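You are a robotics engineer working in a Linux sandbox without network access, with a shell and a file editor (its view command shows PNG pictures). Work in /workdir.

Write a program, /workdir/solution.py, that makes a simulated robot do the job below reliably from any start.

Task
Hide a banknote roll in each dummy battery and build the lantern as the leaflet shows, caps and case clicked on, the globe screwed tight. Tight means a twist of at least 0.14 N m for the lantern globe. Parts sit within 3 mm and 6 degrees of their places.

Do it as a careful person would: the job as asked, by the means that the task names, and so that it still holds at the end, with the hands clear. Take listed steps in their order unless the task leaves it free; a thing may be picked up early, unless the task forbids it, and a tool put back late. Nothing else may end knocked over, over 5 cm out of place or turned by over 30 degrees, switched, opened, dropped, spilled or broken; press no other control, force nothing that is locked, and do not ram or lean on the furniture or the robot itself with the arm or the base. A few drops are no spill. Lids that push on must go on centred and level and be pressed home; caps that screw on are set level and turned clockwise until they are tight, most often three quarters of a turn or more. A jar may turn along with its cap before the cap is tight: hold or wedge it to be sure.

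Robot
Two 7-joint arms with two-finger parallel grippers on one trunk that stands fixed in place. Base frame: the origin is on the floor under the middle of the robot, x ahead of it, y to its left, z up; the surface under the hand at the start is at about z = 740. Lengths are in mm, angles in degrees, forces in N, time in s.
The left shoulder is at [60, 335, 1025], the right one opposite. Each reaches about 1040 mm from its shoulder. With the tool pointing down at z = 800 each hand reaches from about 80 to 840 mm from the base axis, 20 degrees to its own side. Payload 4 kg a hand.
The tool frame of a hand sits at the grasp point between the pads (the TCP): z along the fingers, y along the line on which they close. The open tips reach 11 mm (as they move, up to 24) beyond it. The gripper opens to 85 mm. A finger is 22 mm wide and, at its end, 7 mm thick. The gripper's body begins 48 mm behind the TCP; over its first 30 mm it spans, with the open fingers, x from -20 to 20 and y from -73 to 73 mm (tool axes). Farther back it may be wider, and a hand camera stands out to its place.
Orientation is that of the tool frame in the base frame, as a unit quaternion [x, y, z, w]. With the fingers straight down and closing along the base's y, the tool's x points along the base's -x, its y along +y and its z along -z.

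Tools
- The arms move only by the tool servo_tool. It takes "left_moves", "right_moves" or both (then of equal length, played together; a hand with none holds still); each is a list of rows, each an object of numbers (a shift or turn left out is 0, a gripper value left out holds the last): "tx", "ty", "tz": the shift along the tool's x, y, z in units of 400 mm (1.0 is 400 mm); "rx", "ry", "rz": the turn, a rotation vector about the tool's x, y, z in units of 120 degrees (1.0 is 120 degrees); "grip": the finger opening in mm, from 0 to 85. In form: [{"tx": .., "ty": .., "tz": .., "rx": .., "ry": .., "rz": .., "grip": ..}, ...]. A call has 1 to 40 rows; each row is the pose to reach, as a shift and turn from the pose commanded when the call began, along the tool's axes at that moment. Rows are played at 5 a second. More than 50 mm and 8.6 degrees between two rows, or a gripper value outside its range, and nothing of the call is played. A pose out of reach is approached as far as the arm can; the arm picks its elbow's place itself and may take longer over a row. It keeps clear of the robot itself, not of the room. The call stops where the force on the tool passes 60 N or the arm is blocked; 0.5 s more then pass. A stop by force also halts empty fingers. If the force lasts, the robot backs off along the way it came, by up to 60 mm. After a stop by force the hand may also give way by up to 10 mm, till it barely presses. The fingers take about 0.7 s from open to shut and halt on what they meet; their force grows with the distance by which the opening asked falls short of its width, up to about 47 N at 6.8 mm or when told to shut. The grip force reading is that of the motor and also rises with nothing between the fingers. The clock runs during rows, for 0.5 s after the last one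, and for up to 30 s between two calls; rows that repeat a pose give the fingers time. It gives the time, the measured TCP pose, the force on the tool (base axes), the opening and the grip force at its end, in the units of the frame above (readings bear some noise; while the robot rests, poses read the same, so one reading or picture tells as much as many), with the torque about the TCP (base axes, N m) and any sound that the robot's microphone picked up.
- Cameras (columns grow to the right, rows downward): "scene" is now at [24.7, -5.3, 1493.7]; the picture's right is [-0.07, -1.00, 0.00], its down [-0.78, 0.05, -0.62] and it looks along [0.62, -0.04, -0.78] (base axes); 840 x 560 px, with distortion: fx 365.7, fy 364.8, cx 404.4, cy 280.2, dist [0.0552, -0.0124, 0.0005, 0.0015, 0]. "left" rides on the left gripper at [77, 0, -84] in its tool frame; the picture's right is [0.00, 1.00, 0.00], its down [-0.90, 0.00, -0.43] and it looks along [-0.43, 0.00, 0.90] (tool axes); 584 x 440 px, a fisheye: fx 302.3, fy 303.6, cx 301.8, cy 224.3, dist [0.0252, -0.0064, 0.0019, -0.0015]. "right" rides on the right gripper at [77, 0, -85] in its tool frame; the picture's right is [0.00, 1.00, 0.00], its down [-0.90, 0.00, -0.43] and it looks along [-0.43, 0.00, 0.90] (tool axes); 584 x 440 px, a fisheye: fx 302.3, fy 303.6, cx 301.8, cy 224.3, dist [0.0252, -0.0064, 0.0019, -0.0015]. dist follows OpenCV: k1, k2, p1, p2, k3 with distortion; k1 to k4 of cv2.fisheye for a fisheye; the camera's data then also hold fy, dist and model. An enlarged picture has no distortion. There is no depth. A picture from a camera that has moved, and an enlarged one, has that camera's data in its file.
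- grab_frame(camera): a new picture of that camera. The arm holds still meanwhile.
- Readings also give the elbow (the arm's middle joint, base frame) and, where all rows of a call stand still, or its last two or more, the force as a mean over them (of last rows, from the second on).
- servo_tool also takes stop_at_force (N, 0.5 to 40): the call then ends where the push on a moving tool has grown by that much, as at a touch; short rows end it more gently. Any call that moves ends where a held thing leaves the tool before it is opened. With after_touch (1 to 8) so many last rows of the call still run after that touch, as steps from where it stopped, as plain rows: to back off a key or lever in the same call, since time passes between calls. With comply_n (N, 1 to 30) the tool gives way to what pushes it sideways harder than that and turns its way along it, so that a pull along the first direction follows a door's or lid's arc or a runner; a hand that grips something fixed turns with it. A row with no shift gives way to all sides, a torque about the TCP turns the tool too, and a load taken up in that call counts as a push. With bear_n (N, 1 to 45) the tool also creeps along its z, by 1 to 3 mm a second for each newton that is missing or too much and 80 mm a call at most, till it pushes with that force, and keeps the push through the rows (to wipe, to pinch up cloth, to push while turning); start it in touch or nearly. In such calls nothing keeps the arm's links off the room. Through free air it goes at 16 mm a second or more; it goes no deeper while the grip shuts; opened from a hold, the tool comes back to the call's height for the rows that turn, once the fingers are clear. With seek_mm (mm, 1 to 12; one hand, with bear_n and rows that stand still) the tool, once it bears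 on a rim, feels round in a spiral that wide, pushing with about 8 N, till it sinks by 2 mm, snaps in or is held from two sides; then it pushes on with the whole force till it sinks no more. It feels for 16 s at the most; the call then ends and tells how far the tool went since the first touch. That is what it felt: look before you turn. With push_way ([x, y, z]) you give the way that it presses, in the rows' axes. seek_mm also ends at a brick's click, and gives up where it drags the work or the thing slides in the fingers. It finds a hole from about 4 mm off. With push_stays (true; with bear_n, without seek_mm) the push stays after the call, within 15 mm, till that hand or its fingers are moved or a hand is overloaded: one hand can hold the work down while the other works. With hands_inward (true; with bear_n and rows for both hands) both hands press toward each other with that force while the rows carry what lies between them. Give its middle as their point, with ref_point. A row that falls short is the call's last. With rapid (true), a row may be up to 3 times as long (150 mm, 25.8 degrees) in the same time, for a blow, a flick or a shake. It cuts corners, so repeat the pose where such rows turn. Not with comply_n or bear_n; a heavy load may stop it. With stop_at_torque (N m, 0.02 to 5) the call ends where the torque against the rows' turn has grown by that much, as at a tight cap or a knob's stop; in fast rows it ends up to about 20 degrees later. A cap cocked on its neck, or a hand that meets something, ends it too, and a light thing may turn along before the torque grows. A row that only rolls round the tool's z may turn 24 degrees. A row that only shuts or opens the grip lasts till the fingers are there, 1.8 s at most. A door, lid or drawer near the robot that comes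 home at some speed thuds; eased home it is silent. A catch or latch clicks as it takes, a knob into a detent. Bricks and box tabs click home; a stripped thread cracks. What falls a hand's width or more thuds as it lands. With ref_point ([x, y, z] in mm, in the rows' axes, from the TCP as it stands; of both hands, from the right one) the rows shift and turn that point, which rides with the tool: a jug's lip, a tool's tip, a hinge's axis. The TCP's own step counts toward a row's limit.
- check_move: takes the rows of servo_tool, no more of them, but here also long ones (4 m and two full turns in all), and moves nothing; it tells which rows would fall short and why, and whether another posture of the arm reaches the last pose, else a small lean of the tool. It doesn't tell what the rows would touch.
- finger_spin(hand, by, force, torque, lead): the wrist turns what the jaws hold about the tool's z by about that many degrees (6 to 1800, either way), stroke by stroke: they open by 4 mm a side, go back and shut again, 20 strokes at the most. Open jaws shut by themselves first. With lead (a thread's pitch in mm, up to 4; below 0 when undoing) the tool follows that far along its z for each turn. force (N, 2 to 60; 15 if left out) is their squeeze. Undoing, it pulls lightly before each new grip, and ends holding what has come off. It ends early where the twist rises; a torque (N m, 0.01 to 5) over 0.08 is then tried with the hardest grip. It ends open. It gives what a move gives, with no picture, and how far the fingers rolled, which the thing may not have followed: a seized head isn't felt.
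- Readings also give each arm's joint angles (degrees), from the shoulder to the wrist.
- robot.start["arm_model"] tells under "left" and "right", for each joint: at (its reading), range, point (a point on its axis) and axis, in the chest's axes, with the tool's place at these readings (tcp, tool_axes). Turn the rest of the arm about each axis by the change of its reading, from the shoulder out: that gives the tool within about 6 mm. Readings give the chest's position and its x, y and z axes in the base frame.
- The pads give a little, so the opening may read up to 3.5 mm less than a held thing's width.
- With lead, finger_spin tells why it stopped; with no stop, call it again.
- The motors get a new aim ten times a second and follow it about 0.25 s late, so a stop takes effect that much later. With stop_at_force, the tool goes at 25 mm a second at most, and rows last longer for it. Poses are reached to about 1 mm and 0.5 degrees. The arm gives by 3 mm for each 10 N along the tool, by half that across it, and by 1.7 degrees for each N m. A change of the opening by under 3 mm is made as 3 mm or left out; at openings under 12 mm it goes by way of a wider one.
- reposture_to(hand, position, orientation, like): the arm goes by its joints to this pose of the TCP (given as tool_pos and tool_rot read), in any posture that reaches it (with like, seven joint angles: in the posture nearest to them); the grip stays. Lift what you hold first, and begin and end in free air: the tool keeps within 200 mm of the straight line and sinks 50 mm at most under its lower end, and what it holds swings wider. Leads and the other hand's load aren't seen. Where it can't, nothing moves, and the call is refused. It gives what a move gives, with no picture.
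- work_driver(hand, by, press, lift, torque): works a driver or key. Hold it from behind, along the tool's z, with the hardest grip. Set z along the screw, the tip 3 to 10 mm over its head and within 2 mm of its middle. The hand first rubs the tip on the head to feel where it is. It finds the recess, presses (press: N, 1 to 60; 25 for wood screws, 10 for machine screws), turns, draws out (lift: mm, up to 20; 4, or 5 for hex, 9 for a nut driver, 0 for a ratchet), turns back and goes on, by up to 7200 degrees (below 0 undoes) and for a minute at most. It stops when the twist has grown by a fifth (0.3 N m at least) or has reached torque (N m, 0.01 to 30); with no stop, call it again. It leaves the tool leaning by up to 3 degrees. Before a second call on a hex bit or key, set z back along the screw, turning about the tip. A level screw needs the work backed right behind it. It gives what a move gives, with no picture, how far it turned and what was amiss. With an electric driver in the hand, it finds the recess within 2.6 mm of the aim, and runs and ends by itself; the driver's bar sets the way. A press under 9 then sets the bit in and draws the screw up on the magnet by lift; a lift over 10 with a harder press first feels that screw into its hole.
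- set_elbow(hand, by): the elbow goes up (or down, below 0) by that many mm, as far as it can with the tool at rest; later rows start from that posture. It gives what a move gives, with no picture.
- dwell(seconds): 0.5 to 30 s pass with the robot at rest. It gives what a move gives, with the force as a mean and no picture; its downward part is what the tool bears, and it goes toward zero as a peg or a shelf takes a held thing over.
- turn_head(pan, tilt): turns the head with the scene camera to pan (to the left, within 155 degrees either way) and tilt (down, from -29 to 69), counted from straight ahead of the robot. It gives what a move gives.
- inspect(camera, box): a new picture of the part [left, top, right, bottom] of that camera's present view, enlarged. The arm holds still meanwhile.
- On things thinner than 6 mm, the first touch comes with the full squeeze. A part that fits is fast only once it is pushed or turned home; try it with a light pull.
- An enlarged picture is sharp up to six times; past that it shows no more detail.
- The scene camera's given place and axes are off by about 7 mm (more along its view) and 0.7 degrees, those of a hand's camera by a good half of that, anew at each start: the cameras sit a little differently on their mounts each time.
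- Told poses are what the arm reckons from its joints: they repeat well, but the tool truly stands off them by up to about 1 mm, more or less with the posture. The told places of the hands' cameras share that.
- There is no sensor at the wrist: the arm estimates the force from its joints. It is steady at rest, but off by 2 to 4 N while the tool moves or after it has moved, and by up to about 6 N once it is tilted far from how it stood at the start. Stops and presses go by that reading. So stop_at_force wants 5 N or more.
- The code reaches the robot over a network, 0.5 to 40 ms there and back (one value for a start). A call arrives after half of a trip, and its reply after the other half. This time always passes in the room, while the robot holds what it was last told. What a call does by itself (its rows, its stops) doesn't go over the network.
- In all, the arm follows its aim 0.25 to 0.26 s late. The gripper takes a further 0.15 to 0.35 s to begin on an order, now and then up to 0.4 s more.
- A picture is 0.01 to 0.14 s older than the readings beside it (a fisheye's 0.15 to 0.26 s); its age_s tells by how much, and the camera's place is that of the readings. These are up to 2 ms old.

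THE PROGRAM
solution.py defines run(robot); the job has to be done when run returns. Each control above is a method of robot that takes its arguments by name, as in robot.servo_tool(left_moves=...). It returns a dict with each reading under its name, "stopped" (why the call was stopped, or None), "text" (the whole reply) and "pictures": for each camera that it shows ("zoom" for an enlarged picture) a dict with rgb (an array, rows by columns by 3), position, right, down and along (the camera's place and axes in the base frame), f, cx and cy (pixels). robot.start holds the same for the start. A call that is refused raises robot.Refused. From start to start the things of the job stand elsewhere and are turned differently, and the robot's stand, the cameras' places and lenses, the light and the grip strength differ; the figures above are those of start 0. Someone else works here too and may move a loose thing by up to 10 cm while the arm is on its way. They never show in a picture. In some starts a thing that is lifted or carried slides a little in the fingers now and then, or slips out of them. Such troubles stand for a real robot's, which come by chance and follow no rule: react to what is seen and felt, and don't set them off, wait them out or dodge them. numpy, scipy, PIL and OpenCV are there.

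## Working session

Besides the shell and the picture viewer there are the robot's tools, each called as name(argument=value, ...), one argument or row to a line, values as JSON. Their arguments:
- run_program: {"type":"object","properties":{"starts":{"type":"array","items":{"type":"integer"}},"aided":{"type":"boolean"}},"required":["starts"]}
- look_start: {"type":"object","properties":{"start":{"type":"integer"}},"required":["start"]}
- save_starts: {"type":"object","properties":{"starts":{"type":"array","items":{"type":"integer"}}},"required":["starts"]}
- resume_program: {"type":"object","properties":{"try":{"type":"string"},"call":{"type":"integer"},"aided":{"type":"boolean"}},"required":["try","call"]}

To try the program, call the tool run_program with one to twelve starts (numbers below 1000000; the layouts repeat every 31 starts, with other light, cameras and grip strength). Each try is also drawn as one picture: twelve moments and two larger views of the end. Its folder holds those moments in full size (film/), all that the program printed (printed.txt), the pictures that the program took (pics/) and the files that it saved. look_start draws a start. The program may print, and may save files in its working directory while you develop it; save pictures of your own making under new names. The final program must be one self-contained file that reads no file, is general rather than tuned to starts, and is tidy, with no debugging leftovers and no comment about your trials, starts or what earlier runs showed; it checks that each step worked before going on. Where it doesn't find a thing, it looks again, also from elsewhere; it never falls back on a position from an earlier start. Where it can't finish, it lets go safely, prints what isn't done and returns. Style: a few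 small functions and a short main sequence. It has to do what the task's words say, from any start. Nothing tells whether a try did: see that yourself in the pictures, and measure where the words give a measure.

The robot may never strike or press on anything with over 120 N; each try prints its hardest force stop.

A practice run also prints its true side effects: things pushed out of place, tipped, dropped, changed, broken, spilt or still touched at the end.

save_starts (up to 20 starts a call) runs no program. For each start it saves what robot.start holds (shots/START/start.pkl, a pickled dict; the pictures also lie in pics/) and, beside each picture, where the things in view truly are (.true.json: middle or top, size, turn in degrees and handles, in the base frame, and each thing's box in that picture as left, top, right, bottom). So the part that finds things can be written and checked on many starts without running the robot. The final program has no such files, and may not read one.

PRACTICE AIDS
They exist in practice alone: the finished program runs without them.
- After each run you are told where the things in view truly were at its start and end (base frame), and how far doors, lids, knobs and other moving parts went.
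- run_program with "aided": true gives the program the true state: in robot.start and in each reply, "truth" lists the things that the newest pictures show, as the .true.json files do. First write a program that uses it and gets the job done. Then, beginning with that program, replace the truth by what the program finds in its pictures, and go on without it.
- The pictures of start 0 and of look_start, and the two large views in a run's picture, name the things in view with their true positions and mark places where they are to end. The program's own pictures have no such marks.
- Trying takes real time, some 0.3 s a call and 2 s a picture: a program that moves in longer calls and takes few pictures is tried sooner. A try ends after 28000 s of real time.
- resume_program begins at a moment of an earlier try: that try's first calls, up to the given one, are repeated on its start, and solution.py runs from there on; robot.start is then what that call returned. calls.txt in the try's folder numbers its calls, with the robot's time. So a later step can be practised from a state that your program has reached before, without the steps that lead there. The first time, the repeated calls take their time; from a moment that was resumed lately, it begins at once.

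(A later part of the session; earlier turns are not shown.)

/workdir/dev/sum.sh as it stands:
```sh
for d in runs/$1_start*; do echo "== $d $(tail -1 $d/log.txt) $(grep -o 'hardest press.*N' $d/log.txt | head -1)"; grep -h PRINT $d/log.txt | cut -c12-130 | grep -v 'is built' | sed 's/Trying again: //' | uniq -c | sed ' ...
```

run_program(
  starts=[10024,5024,635842,262579,756599,367306,810855,704465,857917,754688,665441,541538],
  aided=true,
)

```text
start 10024: the program ran to its end; ended at 984 s after 649 calls; force stops 0; side effects: none; picture: runs/060_start10024/film.png
truly, at the start (base frame, mm): dummy battery middle [686.0, 37.0, 777.0], turned -13.0 degrees; pink banknote roll middle [556.0, 217.0, 780.0], turned -1.0 degrees; dummy battery middle [683.0, -22.0, 777.0], turned 75.0 degrees; pink banknote roll middle [690.0, 203.0, 780.0], turned 142.0 degrees; battery cap middle [484.0, 27.0, 759.0], turned -79.0 degrees; battery cap middle [477.0, 292.0, 755.0], turned 25.0 degrees; lantern case middle [656.0, -188.0, 771.0], turned 85.0 degrees; lantern globe middle [507.0, -97.0, 776.0], turned -4.0 degrees; lantern foot middle [608.0, 0.0, 765.0], turned -90.0 degrees; red parts board middle [598.0, 0.0, 748.0], turned -90.0 degrees
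truly, at the end (base frame, mm): dummy battery middle [607.0, 20.0, 789.0], turned -17.0 degrees; pink banknote roll middle [607.0, -18.0, 795.0], turned -6.0 degrees; pink banknote roll middle [608.0, 20.0, 795.0], turned 122.0 degrees; battery cap middle [607.0, 20.0, 823.0], turned -91.0 degrees; battery cap middle [608.0, -19.0, 823.0], turned -100.0 degrees; lantern case middle [608.0, 1.0, 818.0], turned -90.0 degrees; lantern globe middle [608.0, 1.0, 884.0], turned 90.0 degrees
The lantern is built.

start 5024: the program ran to its end; ended at 866 s after 547 calls; force stops 0; side effects: none; picture: runs/060_start5024/film.png
truly, at the start (base frame, mm): dummy battery middle [709.0, 34.0, 777.0], turned 158.0 degrees; pink banknote roll middle [590.0, -292.0, 780.0], turned -154.0 degrees; dummy battery middle [708.0, -72.0, 777.0], turned -60.0 degrees; pink banknote roll middle [686.0, -17.0, 780.0], turned -111.0 degrees; battery cap middle [533.0, 187.0, 757.0], turned -3.0 degrees; battery cap middle [499.0, -103.0, 759.0], turned 89.0 degrees; lantern case middle [555.0, -225.0, 771.0], turned 4.0 degrees; lantern globe middle [487.0, -39.0, 776.0], turned 8.0 degrees; lantern foot middle [608.0, -100.0, 765.0], turned -90.0 degrees; red parts board middle [598.0, -100.0, 748.0], turned -90.0 degrees; lantern leaflet middle [864.0, -98.0, 873.0], turned -89.0 degrees
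truly, at the end (base frame, mm): pink banknote roll middle [608.0, -121.0, 795.0], turned -160.0 degrees; dummy battery middle [607.0, -81.0, 789.0], turned -68.0 degrees; pink banknote roll middle [607.0, -81.0, 795.0], turned -115.0 degrees; battery cap middle [607.0, -81.0, 823.0], turned 145.0 degrees; battery cap middle [608.0, -120.0, 823.0], turned 69.0 degrees; lantern case middle [608.0, -100.0, 818.0], turned -90.0 degrees; lantern globe middle [608.0, -100.0, 884.0], turned -89.0 degrees
The lantern is built.

start 635842: the program ran to its end; ended at 1125 s after 883 calls; force stops 0; side effects: lantern globe on the floor; picture: runs/060_start635842/film.png
truly, at the start (base frame, mm): dummy battery middle [732.0, 126.0, 777.0], turned -143.0 degrees; pink banknote roll middle [631.0, -174.0, 780.0], turned 41.0 degrees; dummy battery middle [624.0, 44.0, 777.0], turned -106.0 degrees; pink banknote roll middle [753.0, -83.0, 780.0], turned -134.0 degrees; battery cap middle [546.0, 215.0, 759.0], turned -29.0 degrees; battery cap middle [718.0, 241.0, 756.0], turned -87.0 degrees; lantern case middle [717.0, -174.0, 771.0], turned 73.0 degrees; lantern globe middle [523.0, -33.0, 775.0], turned 145.0 degrees; lantern foot middle [658.0, -50.0, 765.0], turned -90.0 degrees; red parts board middle [648.0, -50.0, 748.0], turned -90.0 degrees
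truly, at the end (base frame, mm): dummy battery middle [659.0, -69.0, 789.0], turned -159.0 degrees; pink banknote roll middle [659.0, -29.0, 795.0], turned 34.0 degrees; dummy battery middle [659.0, -30.0, 789.0], turned -117.0 degrees; pink banknote roll middle [659.0, -68.0, 795.0], turned -137.0 degrees; battery cap middle [659.0, -30.0, 823.0], turned -65.0 degrees; battery cap middle [659.0, -69.0, 823.0], turned 124.0 degrees; lantern case middle [659.0, -49.0, 818.0], turned 91.0 degrees; lantern globe middle [-1198.0, -995.0, 28.0], turned -144.0 degrees
Stopped: the globe is nowhere to be seen. Not fitted: globe.

start 262579: the program ran to its end; ended at 940 s after 547 calls; force stops 0; side effects: none; picture: runs/060_start262579/film.png
truly, at the start (base frame, mm): dummy battery middle [738.0, 83.0, 777.0], turned 9.0 degrees; pink banknote roll middle [633.0, 148.0, 780.0], turned -105.0 degrees; dummy battery middle [694.0, 221.0, 777.0], turned -80.0 degrees; pink banknote roll middle [750.0, 214.0, 780.0], turned 137.0 degrees; battery cap middle [571.0, 147.0, 759.0], turned 88.0 degrees; battery cap middle [566.0, 99.0, 759.0], turned -88.0 degrees; lantern case middle [631.0, -86.0, 771.0], turned 70.0 degrees; lantern globe middle [546.0, -178.0, 776.0], turned 102.0 degrees; lantern foot middle [658.0, 50.0, 765.0], turned -90.0 degrees; red parts board middle [648.0, 50.0, 748.0], turned -90.0 degrees
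truly, at the end (base frame, mm): pink banknote roll middle [658.0, 70.0, 795.0], turned -108.0 degrees; dummy battery middle [657.0, 31.0, 789.0], turned -156.0 degrees; pink banknote roll middle [658.0, 31.0, 795.0], turned 133.0 degrees; battery cap middle [657.0, 31.0, 823.0], turned 79.0 degrees; battery cap middle [658.0, 70.0, 823.0], turned -80.0 degrees; lantern case middle [658.0, 50.0, 819.0], turned 89.0 degrees; lantern globe middle [658.0, 50.0, 885.0], turned -90.0 degrees
The lantern is built.

start 756599: the program ran to its end; ended at 904 s after 589 calls; force stops 0; side effects: none; picture: runs/060_start756599/film.png
truly, at the start (base frame, mm): dummy battery middle [678.0, -141.0, 777.0], turned -139.0 degrees; pink banknote roll middle [715.0, 98.0, 780.0], turned -91.0 degrees; dummy battery middle [588.0, 165.0, 777.0], turned -146.0 degrees; pink banknote roll middle [718.0, 1.0, 780.0], turned -113.0 degrees; battery cap middle [477.0, 233.0, 759.0], turned -33.0 degrees; battery cap middle [593.0, 248.0, 759.0], turned -99.0 degrees; lantern case middle [587.0, -193.0, 771.0], turned -121.0 degrees; lantern globe middle [514.0, 62.0, 776.0], turned 11.0 degrees; lantern foot middle [608.0, 0.0, 765.0], turned -90.0 degrees; red parts board middle [598.0, 0.0, 748.0], turned -90.0 degrees; lantern leaflet middle [864.0, -23.0, 873.0], turned -92.0 degrees
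truly, at the end (base frame, mm): dummy battery middle [609.0, -19.0, 789.0], turned -153.0 degrees; pink banknote roll middle [609.0, -19.0, 795.0], turned -87.0 degrees; dummy battery middle [608.0, 20.0, 789.0], turned -159.0 degrees; battery cap middle [609.0, -19.0, 823.0], turned -44.0 degrees; battery cap middle [608.0, 20.0, 823.0], turned -104.0 degrees; lantern case middle [608.0, 1.0, 818.0], turned -89.0 degrees; lantern globe middle [608.0, 1.0, 884.0], turned -90.0 degrees
The lantern is built.

start 367306: the program ran to its end; ended at 887 s after 556 calls; force stops 0; side effects: none; picture: runs/060_start367306/film.png
truly, at the start (base frame, mm): dummy battery middle [689.0, 102.0, 777.0], turned 77.0 degrees; pink banknote roll middle [609.0, -84.0, 780.0], turned -88.0 degrees; dummy battery middle [710.0, 185.0, 777.0], turned 151.0 degrees; pink banknote roll middle [641.0, 185.0, 780.0], turned 116.0 degrees; battery cap middle [483.0, -103.0, 759.0], turned -6.0 degrees; battery cap middle [522.0, 91.0, 759.0], turned 73.0 degrees; lantern case middle [666.0, -198.0, 771.0], turned -49.0 degrees; lantern globe middle [544.0, -256.0, 776.0], turned 18.0 degrees; lantern foot middle [608.0, 0.0, 765.0], turned -90.0 degrees; red parts board middle [598.0, 0.0, 748.0], turned -90.0 degrees
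truly, at the end (base frame, mm): dummy battery middle [608.0, 19.0, 789.0], turned 92.0 degrees; pink banknote roll middle [608.0, -20.0, 795.0], turned -85.0 degrees; dummy battery middle [608.0, -19.0, 789.0], turned 82.0 degrees; pink banknote roll middle [608.0, 19.0, 795.0], turned 117.0 degrees; battery cap middle [608.0, -19.0, 823.0], turned -20.0 degrees; battery cap middle [608.0, 19.0, 823.0], turned 68.0 degrees; lantern case middle [608.0, 0.0, 818.0], turned -89.0 degrees; lantern globe middle [608.0, 0.0, 884.0], turned 91.0 degrees
The lantern is built.

start 810855: the program ran to its end; ended at 857 s after 540 calls; force stops 0; side effects: none; picture: runs/060_start810855/film.png
truly, at the start (base frame, mm): dummy battery middle [695.0, 157.0, 777.0], turned -10.0 degrees; pink banknote roll middle [595.0, -120.0, 780.0], turned -7.0 degrees; dummy battery middle [703.0, 235.0, 777.0], turned -40.0 degrees; pink banknote roll middle [552.0, 239.0, 780.0], turned -149.0 degrees; battery cap middle [617.0, 342.0, 755.0], turned -69.0 degrees; battery cap middle [457.0, 36.0, 756.0], turned 96.0 degrees; lantern case middle [674.0, -94.0, 771.0], turned 18.0 degrees; lantern globe middle [550.0, -51.0, 776.0], turned -10.0 degrees; lantern foot middle [608.0, 50.0, 765.0], turned -90.0 degrees; red parts board middle [598.0, 50.0, 748.0], turned -90.0 degrees
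truly, at the end (base frame, mm): dummy battery middle [608.0, 70.0, 789.0], turned -18.0 degrees; pink banknote roll middle [608.0, 31.0, 795.0], turned -12.0 degrees; dummy battery middle [608.0, 31.0, 789.0], turned -60.0 degrees; pink banknote roll middle [608.0, 70.0, 795.0], turned -154.0 degrees; battery cap middle [608.0, 70.0, 823.0], turned -81.0 degrees; battery cap middle [608.0, 31.0, 823.0], turned 150.0 degrees; lantern case middle [608.0, 50.0, 818.0], turned -90.0 degrees; lantern globe middle [608.0, 50.0, 884.0], turned 89.0 degrees
The lantern is built.

start 704465: the program ran to its end; ended at 1663 s after 1133 calls; force stops 0; side effects: lantern globe is still touched; picture: runs/060_start704465/film.png
truly, at the start (base frame, mm): dummy battery middle [650.0, 209.0, 777.0], turned 137.0 degrees; pink banknote roll middle [621.0, 89.0, 780.0], turned -32.0 degrees; dummy battery middle [706.0, 39.0, 777.0], turned -21.0 degrees; pink banknote roll middle [684.0, 119.0, 780.0], turned -176.0 degrees; battery cap middle [488.0, 94.0, 759.0], turned -68.0 degrees; battery cap middle [719.0, 254.0, 759.0], turned 159.0 degrees; lantern case middle [670.0, -219.0, 771.0], turned -4.0 degrees; lantern globe middle [471.0, -12.0, 775.0], turned -140.0 degrees; lantern foot middle [608.0, 0.0, 765.0], turned -90.0 degrees; red parts board middle [598.0, 0.0, 748.0], turned -90.0 degrees
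truly, at the end (base frame, mm): dummy battery middle [609.0, -19.0, 789.0], turned 121.0 degrees; pink banknote roll middle [609.0, 19.0, 795.0], turned -45.0 degrees; pink banknote roll middle [609.0, -20.0, 795.0], turned -171.0 degrees; battery cap middle [609.0, 19.0, 823.0], turned -78.0 degrees; battery cap middle [609.0, -19.0, 823.0], turned 124.0 degrees; lantern case middle [609.0, 0.0, 818.0], turned 90.0 degrees; lantern globe middle [181.0, 369.0, 760.0], turned -65.0 degrees
Stopped: a place is out of reach. Not fitted: globe.

start 857917: the program ran to its end; ended at 869 s after 544 calls; force stops 0; side effects: none; picture: runs/060_start857917/film.png
truly, at the start (base frame, mm): dummy battery middle [599.0, 108.0, 777.0], turned -4.0 degrees; pink banknote roll middle [690.0, -130.0, 780.0], turned -140.0 degrees; dummy battery middle [702.0, 167.0, 777.0], turned 156.0 degrees; pink banknote roll middle [694.0, -64.0, 780.0], turned -110.0 degrees; battery cap middle [491.0, 227.0, 759.0], turned -75.0 degrees; battery cap middle [530.0, -126.0, 759.0], turned 165.0 degrees; lantern case middle [693.0, -259.0, 771.0], turned 52.0 degrees; lantern globe middle [531.0, -276.0, 776.0], turned 159.0 degrees; lantern foot middle [608.0, -50.0, 765.0], turned -90.0 degrees; red parts board middle [598.0, -50.0, 748.0], turned -90.0 degrees
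truly, at the end (base frame, mm): dummy battery middle [608.0, -30.0, 789.0], turned -12.0 degrees; pink banknote roll middle [608.0, -30.0, 795.0], turned -144.0 degrees; dummy battery middle [609.0, -69.0, 789.0], turned 144.0 degrees; pink banknote roll middle [609.0, -69.0, 795.0], turned -124.0 degrees; battery cap middle [608.0, -30.0, 823.0], turned -84.0 degrees; battery cap middle [609.0, -69.0, 823.0], turned 180.0 degrees; lantern case middle [608.0, -50.0, 818.0], turned -90.0 degrees; lantern globe middle [608.0, -50.0, 884.0], turned 90.0 degrees
The lantern is built.

start 754688: the program ran to its end; ended at 951 s after 572 calls; force stops 0; side effects: none; picture: runs/060_start754688/film.png
truly, at the start (base frame, mm): dummy battery middle [722.0, 55.0, 777.0], turned -102.0 degrees; pink banknote roll middle [741.0, -54.0, 780.0], turned -14.0 degrees; dummy battery middle [700.0, 143.0, 777.0], turned 154.0 degrees; pink banknote roll middle [626.0, 101.0, 780.0], turned 141.0 degrees; battery cap middle [574.0, -52.0, 759.0], turned -179.0 degrees; battery cap middle [591.0, 181.0, 759.0], turned -139.0 degrees; lantern case middle [669.0, -151.0, 771.0], turned 169.0 degrees; lantern globe middle [552.0, -232.0, 776.0], turned 17.0 degrees; lantern foot middle [658.0, -50.0, 765.0], turned -90.0 degrees; red parts board middle [648.0, -50.0, 748.0], turned -90.0 degrees
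truly, at the end (base frame, mm): dummy battery middle [657.0, -30.0, 789.0], turned -110.0 degrees; pink banknote roll middle [657.0, -69.0, 795.0], turned -18.0 degrees; dummy battery middle [657.0, -70.0, 789.0], turned 146.0 degrees; pink banknote roll middle [657.0, -31.0, 795.0], turned 137.0 degrees; battery cap middle [657.0, -70.0, 823.0], turned -134.0 degrees; battery cap middle [657.0, -30.0, 823.0], turned -123.0 degrees; lantern case middle [658.0, -50.0, 818.0], turned -89.0 degrees; lantern globe middle [658.0, -50.0, 884.0], turned 90.0 degrees
The lantern is built.

start 665441: the program ran to its end; ended at 969 s after 639 calls; force stops 0; side effects: none; picture: runs/060_start665441/film.png
truly, at the start (base frame, mm): dummy battery middle [751.0, 204.0, 777.0], turned 8.0 degrees; pink banknote roll middle [619.0, 316.0, 780.0], turned -9.0 degrees; dummy battery middle [714.0, 268.0, 777.0], turned -112.0 degrees; pink banknote roll middle [610.0, 273.0, 780.0], turned -126.0 degrees; battery cap middle [526.0, 345.0, 759.0], turned 139.0 degrees; battery cap middle [714.0, 391.0, 756.0], turned 100.0 degrees; lantern case middle [712.0, -29.0, 771.0], turned -93.0 degrees; lantern globe middle [527.0, -77.0, 776.0], turned 72.0 degrees; lantern foot middle [658.0, 100.0, 765.0], turned -90.0 degrees; red parts board middle [648.0, 100.0, 748.0], turned -90.0 degrees
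truly, at the end (base frame, mm): dummy battery middle [658.0, 120.0, 789.0], turned -3.0 degrees; pink banknote roll middle [659.0, 81.0, 795.0], turned -18.0 degrees; dummy battery middle [658.0, 81.0, 789.0], turned -118.0 degrees; pink banknote roll middle [658.0, 120.0, 795.0], turned -131.0 degrees; battery cap middle [658.0, 120.0, 823.0], turned 148.0 degrees; battery cap middle [658.0, 81.0, 823.0], turned 70.0 degrees; lantern case middle [658.0, 101.0, 818.0], turned 90.0 degrees; lantern globe middle [658.0, 101.0, 884.0], turned -89.0 degrees
The lantern is built.

start 541538: the program ran to its end; ended at 879 s after 546 calls; force stops 0; side effects: none; picture: runs/060_start541538/film.png
truly, at the start (base frame, mm): dummy battery middle [672.0, -222.0, 777.0], turned -133.0 degrees; pink banknote roll middle [722.0, -42.0, 780.0], turned 76.0 degrees; dummy battery middle [718.0, 200.0, 777.0], turned -90.0 degrees; pink banknote roll middle [619.0, 146.0, 780.0], turned 79.0 degrees; battery cap middle [560.0, -70.0, 759.0], turned 20.0 degrees; battery cap middle [643.0, 278.0, 759.0], turned 92.0 degrees; lantern case middle [722.0, -113.0, 771.0], turned -113.0 degrees; lantern globe middle [528.0, -203.0, 776.0], turned -96.0 degrees; lantern foot middle [658.0, 0.0, 765.0], turned -90.0 degrees; red parts board middle [648.0, 0.0, 748.0], turned -90.0 degrees
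truly, at the end (base frame, mm): dummy battery middle [657.0, -19.0, 789.0], turned -112.0 degrees; pink banknote roll middle [657.0, -19.0, 795.0], turned 71.0 degrees; dummy battery middle [657.0, 20.0, 789.0], turned -77.0 degrees; pink banknote roll middle [657.0, 19.0, 795.0], turned 80.0 degrees; battery cap middle [657.0, -19.0, 823.0], turned 22.0 degrees; battery cap middle [657.0, 20.0, 823.0], turned 100.0 degrees; lantern case middle [658.0, 0.0, 818.0], turned -91.0 degrees; lantern globe middle [658.0, 0.0, 884.0], turned 91.0 degrees
The lantern is built.
```

```bash
cd /workdir; sh dev/sum.sh 060 | paste - - | cut -c9-500; cat src/8_job.py
```

```text
060_start10024  984 cpu 75.82 	1 the cap has moved. 1 the globe does not go down. 
060_start262579  940 cpu 68.62 	
060_start367306  887 cpu 75.68 	1 a part has slipped out of the fingers. 
060_start5024  866 cpu 68.75 	
060_start541538  879 cpu 75.04 	
060_start635842 1125 cpu 89.05 	2 a part has slipped out of the fingers. 4 the globe is nowhere to be seen. 1 Stopped: the globe is nowhere to be seen. Not fitted: globe. 
060_start665441  969 cpu 79.03 	1 a part has slipped out of the fingers. 1 the globe has slipped out. 
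060_start704465 1657 cpu 235.72 	20 the globe has moved. 1 a part has slipped out of the fingers. 4 a place is out of reach. 1 Stopped: a place is out of reach. Not fitted: globe. 
060_start754688  951 cpu 80.10 	
060_start756599  904 cpu 70.59 	
060_start810855  857 cpu 68.83 	
060_start857917  869 cpu 69.14 	


# ---------------------------------------------------------------- handling

def pick(place, transfer):
    arm, thing, hold = transfer.arm, transfer.thing, transfer.hold
    tool = thing.pose @ transfer.grip
    near = thing.pose @ shift(z=4 * (thing.kind is CASE)) @ transfer.grip    # clear of the case's shoulder
    place.loose.append(thing)
    arm.grip(hold.opening)
    view = place.view_from(arm, near, thing.middle, thing.kind.reach + 15)
    now = refine(thing, [view], [2, 2, 0, 0, 0, 0])
    across_view = norm(np.cross(now.middle - thing.middle, unit(view.pose[:3, 3] - thing.middle)))
    if agreement(now, [view]) < 0.25 or across_view > 3.5:
        raise Setback(f"the {thing.kind.name} has moved")
    if not (arm.move(near, 8, stop_at_force=8) and arm.move(tool)):
        arm.mishaps.append(tool)
        raise Setback(f"the fingers met something on their way to the {thing.kind.name}")
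    arm.grip(hold.width - (5 if thing.kind is ROLL else 10))
    if not transfer.gripped:
        raise Setback(f"the fingers missed the {thing.kind.name}")
    place.loose.remove(thing)
    place.held = transfer


def lower(arm, tool):
    """Lowers the held part until it rests, feeling for the opening if need be; gives by how much it stayed high."""
    arm.move(shift(z=-5) @ tool, 3, stop_at_force=7)
    if arm.height_over(tool) > 1.5:
        arm.push(10, wobble=1.5)
    if arm.height_over(tool) > 18:
        arm.push(15, seek_mm=6)
    return arm.height_over(tool)


def release(place):
    transfer, place.held = place.held, None
    place.loose.append(Thing(transfer.thing.kind, transfer.arm.pose @ inv(transfer.grip)))
    transfer.arm.grip(transfer.hold.width + 10)


def set_down(place, goal, slack=16):
    """Puts the held part at the goal. It is let go only if it stays no higher than the slack allows."""
    transfer = place.held
    place.travel(transfer.arm, goal @ transfer.grip)
    if not transfer.gripped:
        raise Setback(f"the {transfer.thing.kind.name} has slipped out")
    if lower(transfer.arm, goal @ transfer.grip) > slack:
        raise Setback(f"the {transfer.thing.kind.name} does not go down")
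    release(place)


def nudge(place, thing):
    """Pushes a part that no hand can grip to where it has more room."""
    def cost(stroke):
        arm, start, way = stroke
        there = thing.moved(45 * way)
        crowding = (bare.clearance(there.points) < -1) @ [4, 1, 1, 1] + norm(there.middle - WORKTOP) / 100
        return crowding + full.cost(arm, start, fingers) + bare.cost(arm, shift(*65 * way) @ start, fingers)

    bare, fingers, strokes = place.relief(), hand_points(0, 0), []
    place.loose.append(thing)
    full = place.relief()
    for arm, angle, yaw in product(place.arms, ANY_HEADING, range(0, 360, 90)):
        way = turn(z=angle)[:3, 0]
        behind = thing.middle + way * (np.min((thing.points - thing.middle) @ way) - 20)
        behind[2] = thing.points[:, 2].min() + max(12, thing.kind.radius - 5)
        strokes += [(arm, aim @ shift(z=-tip_reach(0)), way) for aim in arm.aims(behind, angle + yaw)]
    arm, start, way = stroke = min(strokes, key=cost)
    if cost(stroke) < np.inf:
        place.travel(arm, start)
        arm.grip(0)
        arm.mishaps.append(start)
        if arm.move(start, 8, stop_at_force=8):
            arm.move(shift(*65 * way) @ start, 8, stop_at_force=8)
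            arm.move(shift(*-5 * way) @ arm.pose)


def put_aside(place):
    """Puts the held part back or on a free spot; failing that, lowers it onto whatever is beneath."""
    transfer, relief = place.held, place.relief()
    arm, kind = transfer.arm, transfer.thing.kind
    spots = relief.free_spots(arm.pose[:3, 3])[:6]
    goals = [goal for rest in (np.eye(4), kind.lying) for goal in resting_poses(kind, rest, spots, relief)]
    goals.append(transfer.thing.pose)
    goal = min(goals, key=lambda goal: relief.cost(arm, goal @ transfer.grip, leaving(transfer.hold))
               + norm(rotvec(inv(arm.pose) @ goal @ transfer.grip)) / 100)
    with suppress(Setback, place.robot.Refused):
        return set_down(place, goal)
    if transfer.gripped:
        arm.move(shift(z=WORKTOP[2] - arm.pose[2, 3]) @ arm.pose, 4, stop_at_force=7)


def let_go(place):
    """Frees the hands and lifts them."""
    if place.held and place.held.gripped:
        put_aside(place)
    if place.held:
        release(place)
    for arm in place.arms:
        if not arm.parked:
            with suppress(place.robot.Refused):
                arm.grip(min(85, arm.reading("grip_width") + 10))
                arm.move(arm.eased(shift(z=80) @ arm.pose))
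            arm.go_home()


# ---------------------------------------------------------------- fastening

def come_down(place, seat, height, opening, headings, beyond=0):
    """Lowers fingertips to a height over a seat; gives the hand and the pose that it aimed for."""
    tools = [[seat @ shift(z=height + tip_reach(opening)) @ downward(yaw)] for yaw in headings]
    arm, (tool,) = place.easiest(product(place.arms, tools))
    place.travel(arm, tool)
    arm.grip(opening)
    arm.move(shift(z=-beyond) @ tool, 3, stop_at_force=7)
    return arm, tool


def press_home(place, step, seat):
    """Presses the part until it has clicked, if it should, and makes sure by its height that it is home."""
    arm, tool = come_down(place, seat, step.shoulder, step.spread, step.kind.headings, beyond=12)
    for force in () if step.kind is GLOBE else (20, 35, 45, 53):
        if not (-3 if step.clicks and not place.clicked else 3) < arm.height_over(tool) < step.loose + 4:
            break
        arm.push(force)
    proud = arm.height_over(tool)
    arm.move(shift(z=10) @ arm.pose)
    arm.grip(step.spread + 10)
    if abs(proud) > 3:
        raise Misfit(f"the {step.kind.name} is not home")


def screw_tight(place, seat):
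    hold = GLOBE.fitting
    arm, tool = come_down(place, seat, hold.low + 10, hold.opening, ANY_HEADING)
    if gap(arm.pose, tool)[0] > 4:
        raise Misfit("the fingers met something on their way to the globe")
    for _ in range(4):
        arm.call("finger_spin", hand=arm.name, by=720, force=20, torque=TWIST, lead=3)
        if "rose to the torque" in arm.reply["text"]:
            return
        if arm.reading("grip_width") < hold.width - 5:
            break
    raise Misfit("the globe does not get tight")


def bring(place, thing, step, seat):
    """Takes a part a stage nearer to its seat; True once it is there."""
    transfer = plan(place.arms, place.relief(), thing, shift(z=step.loose) @ seat)
    if not transfer:
        nudge(place, thing)
        raise Impasse(f"no hand can grip the {thing.kind.name}")
    pick(place, transfer)
    if transfer.hold is not thing.kind.fitting:
        set_down(place, transfer.goal)
        return False
    set_down(place, transfer.goal, step.slack)
    return True


def secure_globe(place, setbacks):
    """Stands the globe up if it lies across the board's edge, from where it could roll away; True once that is over."""
    step = STEPS[-1]
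    globe = find(place, step)
    if abs(inside_board(globe.middle, place.bench)) > 15:
        return True
    transfer = plan(place.arms, place.relief(), globe, *place.open_seats(step))
    if transfer:
        pick(place, transfer)
        set_down(place, transfer.goal)
    return not transfer


def in_seat(thing, step, seat):
    top = apply(inv(seat) @ thing.pose, step.kind.length * UP) - step.kind.length * UP
    return norm(top[:2]) < 4 and abs(top[2]) < step.loose + 6 and tilt(thing.pose) < 20


def install(step, place, setbacks):
    """One attempt to fit a part; True once the step is done. A part that sat badly is set anew."""
    anew = bool(setbacks) and isinstance(setbacks[-1], Misfit)
    thing = find(place, step)
    seat = min(place.open_seats(step), key=lambda seat: gap(seat, thing.pose)[0])
    if in_seat(thing, step, seat) and not anew:
        place.loose.append(thing)
    elif not bring(place, thing, step, seat):
        return False
    if step.kind is GLOBE:
        screw_tight(place, seat)
    press_home(place, step, seat)
    if step.clicks and not place.clicked:
        raise Misfit(f"the {step.kind.name} has not clicked")
    place.sounds.clear()
    place.loose.pop()
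    place.built.append(Thing(step.kind, seat))
    return not place.open_seats(step)


def persist(place, attempt):
    """Repeats an attempt until it says that it is done, freeing the hands after each setback."""
    setbacks = []
    for _ in range(20):
        try:
            if attempt(place, setbacks):
                return
        except (Setback, place.robot.Refused) as setback:
            setbacks.append(setback)
            if sum(isinstance(earlier, Impasse) for earlier in setbacks) == 5:
                raise
            print(f"Trying again: {setback}.")
            let_go(place)
    raise Setback("too many attempts failed")


def run(robot):
    place, to_do = Workplace(robot), list(STEPS)
    try:
        persist(place, take_bearings)
        with suppress(Setback):
            persist(place, secure_globe)
        while to_do:
            persist(place, partial(install, to_do[0]))
            to_do.pop(0)
        place.park()
        print("The lantern is built.")
    except (Setback, robot.Refused) as setback:
        let_go(place)
        print(f"Stopped: {setback}. Not fitted: {', '.join(step.kind.name for step in to_do) or 'nothing'}.")
```

```bash
cd /workdir && cat src/7_cell.py; cat dev/debug.py
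```

```text
# ---------------------------------------------------------------- the workplace

BARE_HAND = hand_points(0, 85)


class Workplace:
    """The robot and what it knows of the table."""

    def __init__(self, robot):
        self.robot, self.sounds = robot, []
        self.arms = [Arm(robot, name, self.sounds) for name in ("left", "right")]
        self.scene = self.bench = self.leaflet = self.held = None
        self.built, self.loose = [], []

    @property
    def fixed(self):
        return [Thing(JIG, self.bench), Thing(SOCKETS, self.bench)] + self.built

    @property
    def clicked(self):
        return bool(self.sounds) and self.sounds[-1] != "pop"

    def relief(self):
        return Relief(self.bench, self.leaflet, self.fixed + self.loose)

    def open_seats(self, step):
        seats = [self.bench @ shift(0, place, step.home) for place in step.places]
        taken = [thing.pose for thing in self.built if thing.kind is step.kind]
        return [seat for seat in seats if not any(np.allclose(seat, pose) for pose in taken)]

    def missing(self):
        """The kinds of the parts that are neither fitted nor spotted, those first that are hardest to mistake."""
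        known = [thing.kind for thing in self.built + self.loose]
        counts = {step.kind: len(step.places) - known.count(step.kind) for step in STEPS}
        return [kind for kind in (CASE, GLOBE, ROLL, CAP, BATTERY) for _ in range(counts[kind])]

    def ways(self, arm, start, goal):
        """Ways over everything to the goal, or as near above it as is clear; the easiest first."""
        relief, points = self.relief(), np.vstack([BARE_HAND, self.held.load] if self.held else [BARE_HAND])
        goal = relief.above(arm, goal, points)
        middle = np.r_[520, 100 * arm.side, (start + goal)[2, 3] / 2]
        halts = [placed(middle, pose) for pose in (start, downward(arm.yaw(start)), downward(arm.yaw(goal)), goal)]
        doubtful = []
        for via in [], halts[:1], halts[3:], halts[1:2], halts[2:3], halts[1:3], halts:
            way = relief.arch(arm, [start, *via, goal], points)
            if all(arm.wall_gap(pose) > 80 for pose in way[::2]):
                if all(arm.strain(pose) < np.inf for pose in way[::2]):
                    yield way
                else:
                    doubtful.append(way)
        yield from doubtful

    def travel(self, arm, goal):
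        self.park(but=arm)
        way = next(filter(arm.can_follow, self.ways(arm, arm.pose, goal)), None)
        if not (way and arm.follow(way) and arm.move(way[-1])) or gap(arm.pose, way[-1])[0] > 6:
            if "left the tool" in arm.reply["text"]:
                raise Setback("a part has slipped out of the fingers")
            arm.mishaps.append(goal)
            raise Setback(arm.reply["stopped"] or "a hand cannot get to its goal")

    def park(self, but=None):
        for arm in self.arms:
            if arm is not but and not arm.parked:
                self.travel(arm, arm.home)

    def easiest(self, choices):
        """Out of pairs of an arm and a list of poses, the pair that is reached most easily."""
        relief = self.relief()
        options = [(sum(relief.cost(arm, relief.above(arm, pose, BARE_HAND), BARE_HAND) for pose in poses), arm, poses)
                   for arm, poses in choices]
        cost, arm, poses = min(options, key=lambda option: option[0])
        if cost == np.inf:
            raise Impasse("a place is out of reach")
        return arm, poses

    def view_from(self, arm, pose, point, radius):
        self.travel(arm, pose)
        return arm.camera.shoot(point, radius)

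    def stands(self, point, offsets, arms, yaws=ANY_HEADING):
        """An arm and poses of it that have the point at each of the offsets in the tool frame."""
        return self.easiest((arm, [aim @ inv(shift(*offset)) for offset in offsets])
                            for arm, yaw in product(arms, yaws) for aim in arm.aims(point, yaw))

    def close_views(self, point, radius, offsets=((45, -75, 125), (-25, 0, 115), (45, 75, 125))):
        arm, poses = self.stands(point, offsets, self.arms)
        arm.grip(85)
        return [self.view_from(arm, pose, point, radius) for pose in poses]


def take_bearings(place, setbacks):
    """Finds the board, the leaflet and the jig, and calibrates the cameras on them; from elsewhere after a setback."""
    aside = (0, 8, -8, 15, -15)[len(setbacks) % 5]
    for arm in 2 * place.arms:                       # at first either may be in the other's way
        arm.go_home()
    place.robot.turn_head(pan=aside, tilt=55)
    scene = place.scene = Camera(place.robot, "scene")
    height = WORKTOP[2] + BOARD[2, 3] - TABLE
    scene.balance(scene.shoot(WORKTOP, (600, 300, 0)))
    view = scene.shoot(find_board(scene.shoot(WORKTOP, (600, 300, 0)), height)[:3, 3], (370, 200, 0))
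    seen = find_board(view, height)
    leaflet = inv(seen) @ find_leaflet(view, seen)
    place.bench = placed(view.cast(view.project(seen[:3, 3]), WORKTOP[2] - TABLE), seen)
    place.leaflet = place.bench @ leaflet
    for arm in place.arms:
        arm.wall = place.bench[1, 3] + WALL
    left, right = (calibrate_hand(place, arm, arm.middle_yaw + aside) for arm in place.arms)
    place.bench = shift(*(left + right)[:3, 3] / 2) @ turn(z=heading(left + right))
    place.leaflet = place.bench @ leaflet
    scene.error = inv(view.pose) @ place.bench @ inv(seen) @ view.pose
    return True


def calibrate_hand(place, arm, yaw):
    """Calibrates a hand's camera on the jig; gives the pose of the bench."""
    jig, views = place.bench[:3, 3], []
    for swing, offset in [(-100, (40, 0, 100)), (-50, (30, 70, 180)), (-10, (-25, 0, 115)), (20, (0, -70, 120)),
                          (50, (45, 0, 180)), (80, (40, 0, 100))]:
        place.travel(arm, *place.stands(jig, [offset], [arm], [yaw + swing * arm.side])[1])
        if not views:
            arm.camera.balance(arm.camera.shoot(jig, 120))
        views.append(arm.camera.shoot(jig, 105))
    error, bench = calibrate(views, place.bench)
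    arm.camera.error = arm.camera.error @ error
    return bench


def overviews(place):
    """Pairs of views of the table: by the head, then by the hands from above."""
    yield (place.scene.shoot(apply(place.bench, middle), size)
           for middle, size in [((-40, 0, 0), (370, 200, 0)), ((-80, 0, 0), (WALL, 330, 0))])
    for aside in 0, -230, 230, -430:
        yield (place.close_views(apply(place.bench, [ahead, aside, 0]), 190, [(20, 0, 230)])[0] for ahead in (40, -210))


def find(place, step):
    """Looks over the table for the loose parts, and gives the exact pose of one that the step needs."""
    place.park()
    place.loose, mistakes = [], []
    seated = [Thing(step.kind, seat) for seat in place.open_seats(step)]
    for views in overviews(place):
        while place.missing() and (view := next(views, None)):
            view = view.without(place.fixed + place.loose + mistakes)
            place.loose += spot(place.missing(), view, place.bench, place.leaflet, seated)
        guesses = [thing for thing in place.loose if thing.kind is step.kind]
        for guess in sorted(guesses, key=lambda thing: gap(thing.pose, place.bench)[0]):
            thing = locate(place, guess, seated)
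            place.loose.remove(guess)
            if thing:
                place.loose = [other for other in place.loose
                               if norm(other.middle - thing.middle) > step.kind.radius + 8]
                return thing
            mistakes.append(guess)
    raise Impasse(f"the {step.kind.name} is nowhere to be seen")


def locate(place, guess, seated):
    """The exact pose of a part that was spotted, or None if it is not there."""
    others = place.fixed + [thing for thing in place.loose if thing is not guess]
    for _ in range(3):
        views = [view.without(others) for view in place.close_views(guess.middle, guess.kind.reach + 25)]
        thing = measure(guess, views, place.bench, seated)
        if agreement(thing, views) < 0.3 or not possible(thing, place.leaflet):
            return None
        if norm(thing.middle - guess.middle) < 20:
            return thing
        guess = thing


# ======== development instrumentation
import pickle, time as _time, traceback
np.set_printoptions(precision=1, suppress=True, linewidth=200)
LOG=[]; REC=[]; G={}
def log(*a):
    t=max(x.reply['time'] for x in G['place'].arms) if 'place' in G else 0
    LOG.append('%4.0f '%t+' '.join('%.2f'%x if isinstance(x,float) else str(x) for x in a))
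_print=print
def print(*a):
    log('PRINT',*a)
    if 'again' not in a[0]: _print(str(a[0])[:110])
def pack(v): return dict(jpg=cv2.imencode('.jpg',v.image[...,2::-1].clip(0,255).astype(np.uint8),[1,97])[1],alpha=cv2.imencode('.png',np.uint8(v.image[...,3]*255))[1],lens=v.lens,pose=v.pose)
def tr(t):
    c=[q for q in G.get('truth',[]) if q['name'].endswith(t.kind.name)]
    return min(c,key=lambda q:norm(q['centre']-t.middle)) if c else None
def vs(t):
    q=tr(t); return '%s tilt %.0f'%(t.middle,tilt(t.pose))+(' ERR %s/%d y%d'%(t.middle-q['centre'],q['tilt'],q['yaw']) if q else '')
def rec(tag,views,things,**kw): REC.append(dict(tag=tag,line=len(LOG),views=[pack(v) for v in views],things=[(t.kind.name,t.pose) for t in things],truth=G.get('truth'),bench=G['place'].bench,leaflet=G['place'].leaflet,**kw))
class Spy:
    def __init__(s,r): s.r=r; s.start=r.start; s.Refused=r.Refused; s.n=0
    def __getattr__(s,k):
        def f(**kw):
            s.n+=1; r=getattr(s.r,k)(**kw)
            if r.get('pictures') and 'truth' in r: G['truth']=r['truth']
            x=[l[:130] for l in r['text'].split('\n') if not l.startswith(('left_','right_','chest','head','time','left joints','right joints')) and 'as was asked' not in l]
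            if k in('servo_tool','finger_spin','set_elbow') and (x or k!='servo_tool') or k=='check_move' and 'fall short' in r['text']: log('   #%d'%s.n,k,kw.get('bear_n',r.get('left_elbow') if k=='set_elbow' else ''),*x[:3])
            return r
        return f
def wrap(name,after):
    f=globals()[name]
    def g(*a,**k):
        r=f(*a,**k); after(r,*a,**k); return r
    globals()[name]=g
wrap('spot',lambda r,kinds,view,bench,leaflet,seated:(log('spot #%d'%G['place'].robot.n,len(r),'of',len(kinds),[t.kind.name+vs(t) for t in r if tr(t) and norm(tr(t)['centre']-t.middle)>13]),rec('spot',[view],r,kinds=[k.name for k in kinds])))
wrap('measure',lambda r,guess,views,bench,seated:(log(' measure',r.kind.name,vs(r),'h%.0f'%heading(r.pose),'agree',float(agreement(r,views))),rec('measure',views,[r],place=guess.middle,guess=guess.pose)))
wrap('calibrate',lambda r,views,bench:(log('cal',len(views),r[0][:3,3],rotvec(r[0]),r[1][:3,3],float(heading(r[1]))),rec('cal',views,[])))
wrap('nudge',lambda r,place,t:log(' nudged',[a.pose[:3,3] for a in place.arms]))
wrap('plan',lambda r,*a:log(' plan none') if r is None else log(' plan',r.arm.name,'fit' if r.hold is r.thing.kind.fitting else 'turn','slant %.0f'%(180-tilt(r.grip)),'yaw %.0f>%.0f'%(r.arm.yaw(r.thing.pose@r.grip),r.arm.yaw(r.goal@r.grip)),r.goal[:3,3],'tilt %.0f'%tilt(r.goal)))
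wrap('lower',lambda r,arm,tool:log('  lower',(arm.pose-tool)[:3,3],arm.reading('ft_force'),arm.reading('grip_width')))
_push=Arm.push
def _p(s,force,**k): _push(s,force,**k); log('   pushed',force,'z',s.pose[2,3],'f',s.reading('ft_force')[2])
Arm.push=_p
wrap('come_down',lambda r,*a,**k:log('  came down',(r[0].pose-r[1])[:3,3],'aim',r[1][2,3]))
_call=Arm.call; ELB=[]
def _c(s,c,**k): _call(s,c,**k); ELB.append((s.side,s.pose,s.reading('elbow'),s.reading('joint angles'),s.joint_places(s.pose)))
Arm.call=_c
_init=Workplace.__init__
def _i(s,r): _init(s,r); G['place']=s
Workplace.__init__=_i
_run=run
def run(robot):
    t0=_time.process_time()
    try: _run(Spy(robot))
    except Exception: log(traceback.format_exc()); _print(traceback.format_exc()[-100:])
    log('cpu',_time.process_time()-t0); open('log.txt','w').write('\n'.join(LOG)+'\n'); pickle.dump(REC,open('R.pkl','wb')); pickle.dump(ELB,open('E.pkl','wb'))
_travel=Workplace.travel
def _t(s,arm,goal):
    p0=arm.pose
    try: _travel(s,arm,goal)
    except Setback as e:
        if 'slipped' not in str(e): log('TRAVEL',arm.name,'from',p0[:3,3],rotvec(p0),'goal',goal[:3,3],rotvec(goal),'at',arm.pose[:3,3],rotvec(arm.pose),arm.reading('joint angles'))
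        raise
Workplace.travel=_t
```

```bash
cd /workdir && grep -n "globe\|PRINT" runs/060_start635842/log.txt | cut -c1-220 | head -40; echo; tail -40 runs/060_start635842/log.txt | head -3;  grep -n "" runs/060_start704465/log.txt | cut -c1-220 | head -40
```

```text
7: 129  measure globe [522.2 -33.5 776.6] tilt 90 ERR [-0.8 -0.5  1.6]/90 y165 h142 agree 0.86
10: 147 PRINT Trying again: a part has slipped out of the fingers.
16: 183 spot #135 1 of 1 ['globe[ 701.8 -176.2  776.6] tilt 90 ERR [1899.8  818.8  748.6]/88 y-144']
17: 196  measure globe [ 702.2 -163.5  772.1] tilt 108 ERR [1900.2  831.5  744.1]/88 y-144 h-20 agree 0.95
55: 589 PRINT Trying again: a part has slipped out of the fingers.
89: 857 PRINT Trying again: the globe is nowhere to be seen.
100: 923 PRINT Trying again: the globe is nowhere to be seen.
111: 989 PRINT Trying again: the globe is nowhere to be seen.
122:1055 PRINT Trying again: the globe is nowhere to be seen.
133:1125 PRINT Stopped: the globe is nowhere to be seen. Not fitted: globe.

 886 spot #659 0 of 1 []
 898 spot #671 0 of 1 []
 905 spot #679 0 of 1 []
1:  15    #5 set_elbow [128.0, 388.9, 1436.0] left hand out of reach, approached as far as the arm can: row 1
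2:  54 cal 6 [ 0.4 -2.4  9.5] [-0.9  0.  -0.1] [608.7  -0.6 756. ] -0.22
3:  91 cal 6 [ 2.7  0.3 -0.4] [0.5 0.1 0.2] [608.2   1.2 756. ] 0.04
4: 100 spot #80 8 of 8 []
5: 122  measure globe [470.7 -10.3 776.6] tilt 90 ERR [-0.3  1.7  1.6]/90 y-140 h-138 agree 0.90
6: 122  plan left turn slant 60 yaw 42>45 [428.3 -79.4 740. ] tilt 0
7: 142 PRINT Trying again: the globe has moved.
8: 152 spot #112 8 of 8 []
9: 173  measure globe [470.9 -10.1 776.6] tilt 90 ERR [-0.1  1.9  1.6]/90 y-140 h-138 agree 0.90
10: 173  plan left turn slant 60 yaw 42>45 [428.3 -79.4 740. ] tilt 0
11: 192 PRINT Trying again: the globe has moved.
12: 201 spot #144 8 of 8 []
13: 223  measure globe [470.9 -10.2 776.6] tilt 90 ERR [-0.1  1.8  1.6]/90 y-140 h-139 agree 0.87
14: 223  plan left turn slant 60 yaw 41>45 [428.3 -79.4 740. ] tilt 0
15: 242 PRINT Trying again: the globe has moved.
16: 251 spot #176 8 of 8 []
17: 272  measure globe [471.1 -10.6 776.6] tilt 90 ERR [0.1 1.4 1.6]/90 y-140 h-139 agree 0.91
18: 272  plan left turn slant 60 yaw 41>45 [428.3 -79.4 740. ] tilt 0
19: 290 PRINT Trying again: the globe has moved.
20: 300 spot #208 8 of 8 []
21: 321  measure globe [471.  -10.5 776.6] tilt 90 ERR [0.  1.5 1.6]/90 y-140 h-139 agree 0.90
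22: 321  plan left turn slant 60 yaw 41>45 [428.3 -79.4 740. ] tilt 0
23: 339 PRINT Trying again: the globe has moved.
24: 349 spot #240 8 of 8 ['cap[728.9 259.3 751. ] tilt 0 ERR [ 9.9  5.3 -8. ]/0 y159']
25: 370  measure globe [471.2 -10.7 776.6] tilt 90 ERR [0.2 1.3 1.6]/90 y-140 h-139 agree 0.90
26: 370  plan left turn slant 60 yaw 41>45 [428.3 -79.4 740. ] tilt 0
27: 388 PRINT Trying again: the globe has moved.
28: 398 spot #271 8 of 8 ['cap[728.9 259.5 751. ] tilt 0 ERR [ 9.9  5.5 -8. ]/0 y159']
29: 419  measure globe [470.5 -10.6 776.6] tilt 90 ERR [-0.5  1.4  1.6]/90 y-140 h-139 agree 0.90
30: 419  plan left turn slant 60 yaw 41>45 [428.3 -79.4 740. ] tilt 0
31: 437 PRINT Trying again: the globe has moved.
32: 447 spot #302 8 of 8 []
33: 468  measure globe [470.7 -10.6 776.6] tilt 90 ERR [-0.3  1.4  1.6]/90 y-140 h-139 agree 0.89
34: 468  plan left turn slant 60 yaw 41>45 [428.3 -79.4 740. ] tilt 0
35: 486 PRINT Trying again: the globe has moved.
36: 496 spot #333 8 of 8 []
37: 516  measure globe [471.2 -10.5 776.6] tilt 90 ERR [0.2 1.5 1.6]/90 y-140 h-139 agree 0.91
38: 516  plan left turn slant 60 yaw 41>45 [428.3 -79.4 740. ] tilt 0
39: 534 PRINT Trying again: the globe has moved.
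40: 543 spot #364 8 of 8 []
```

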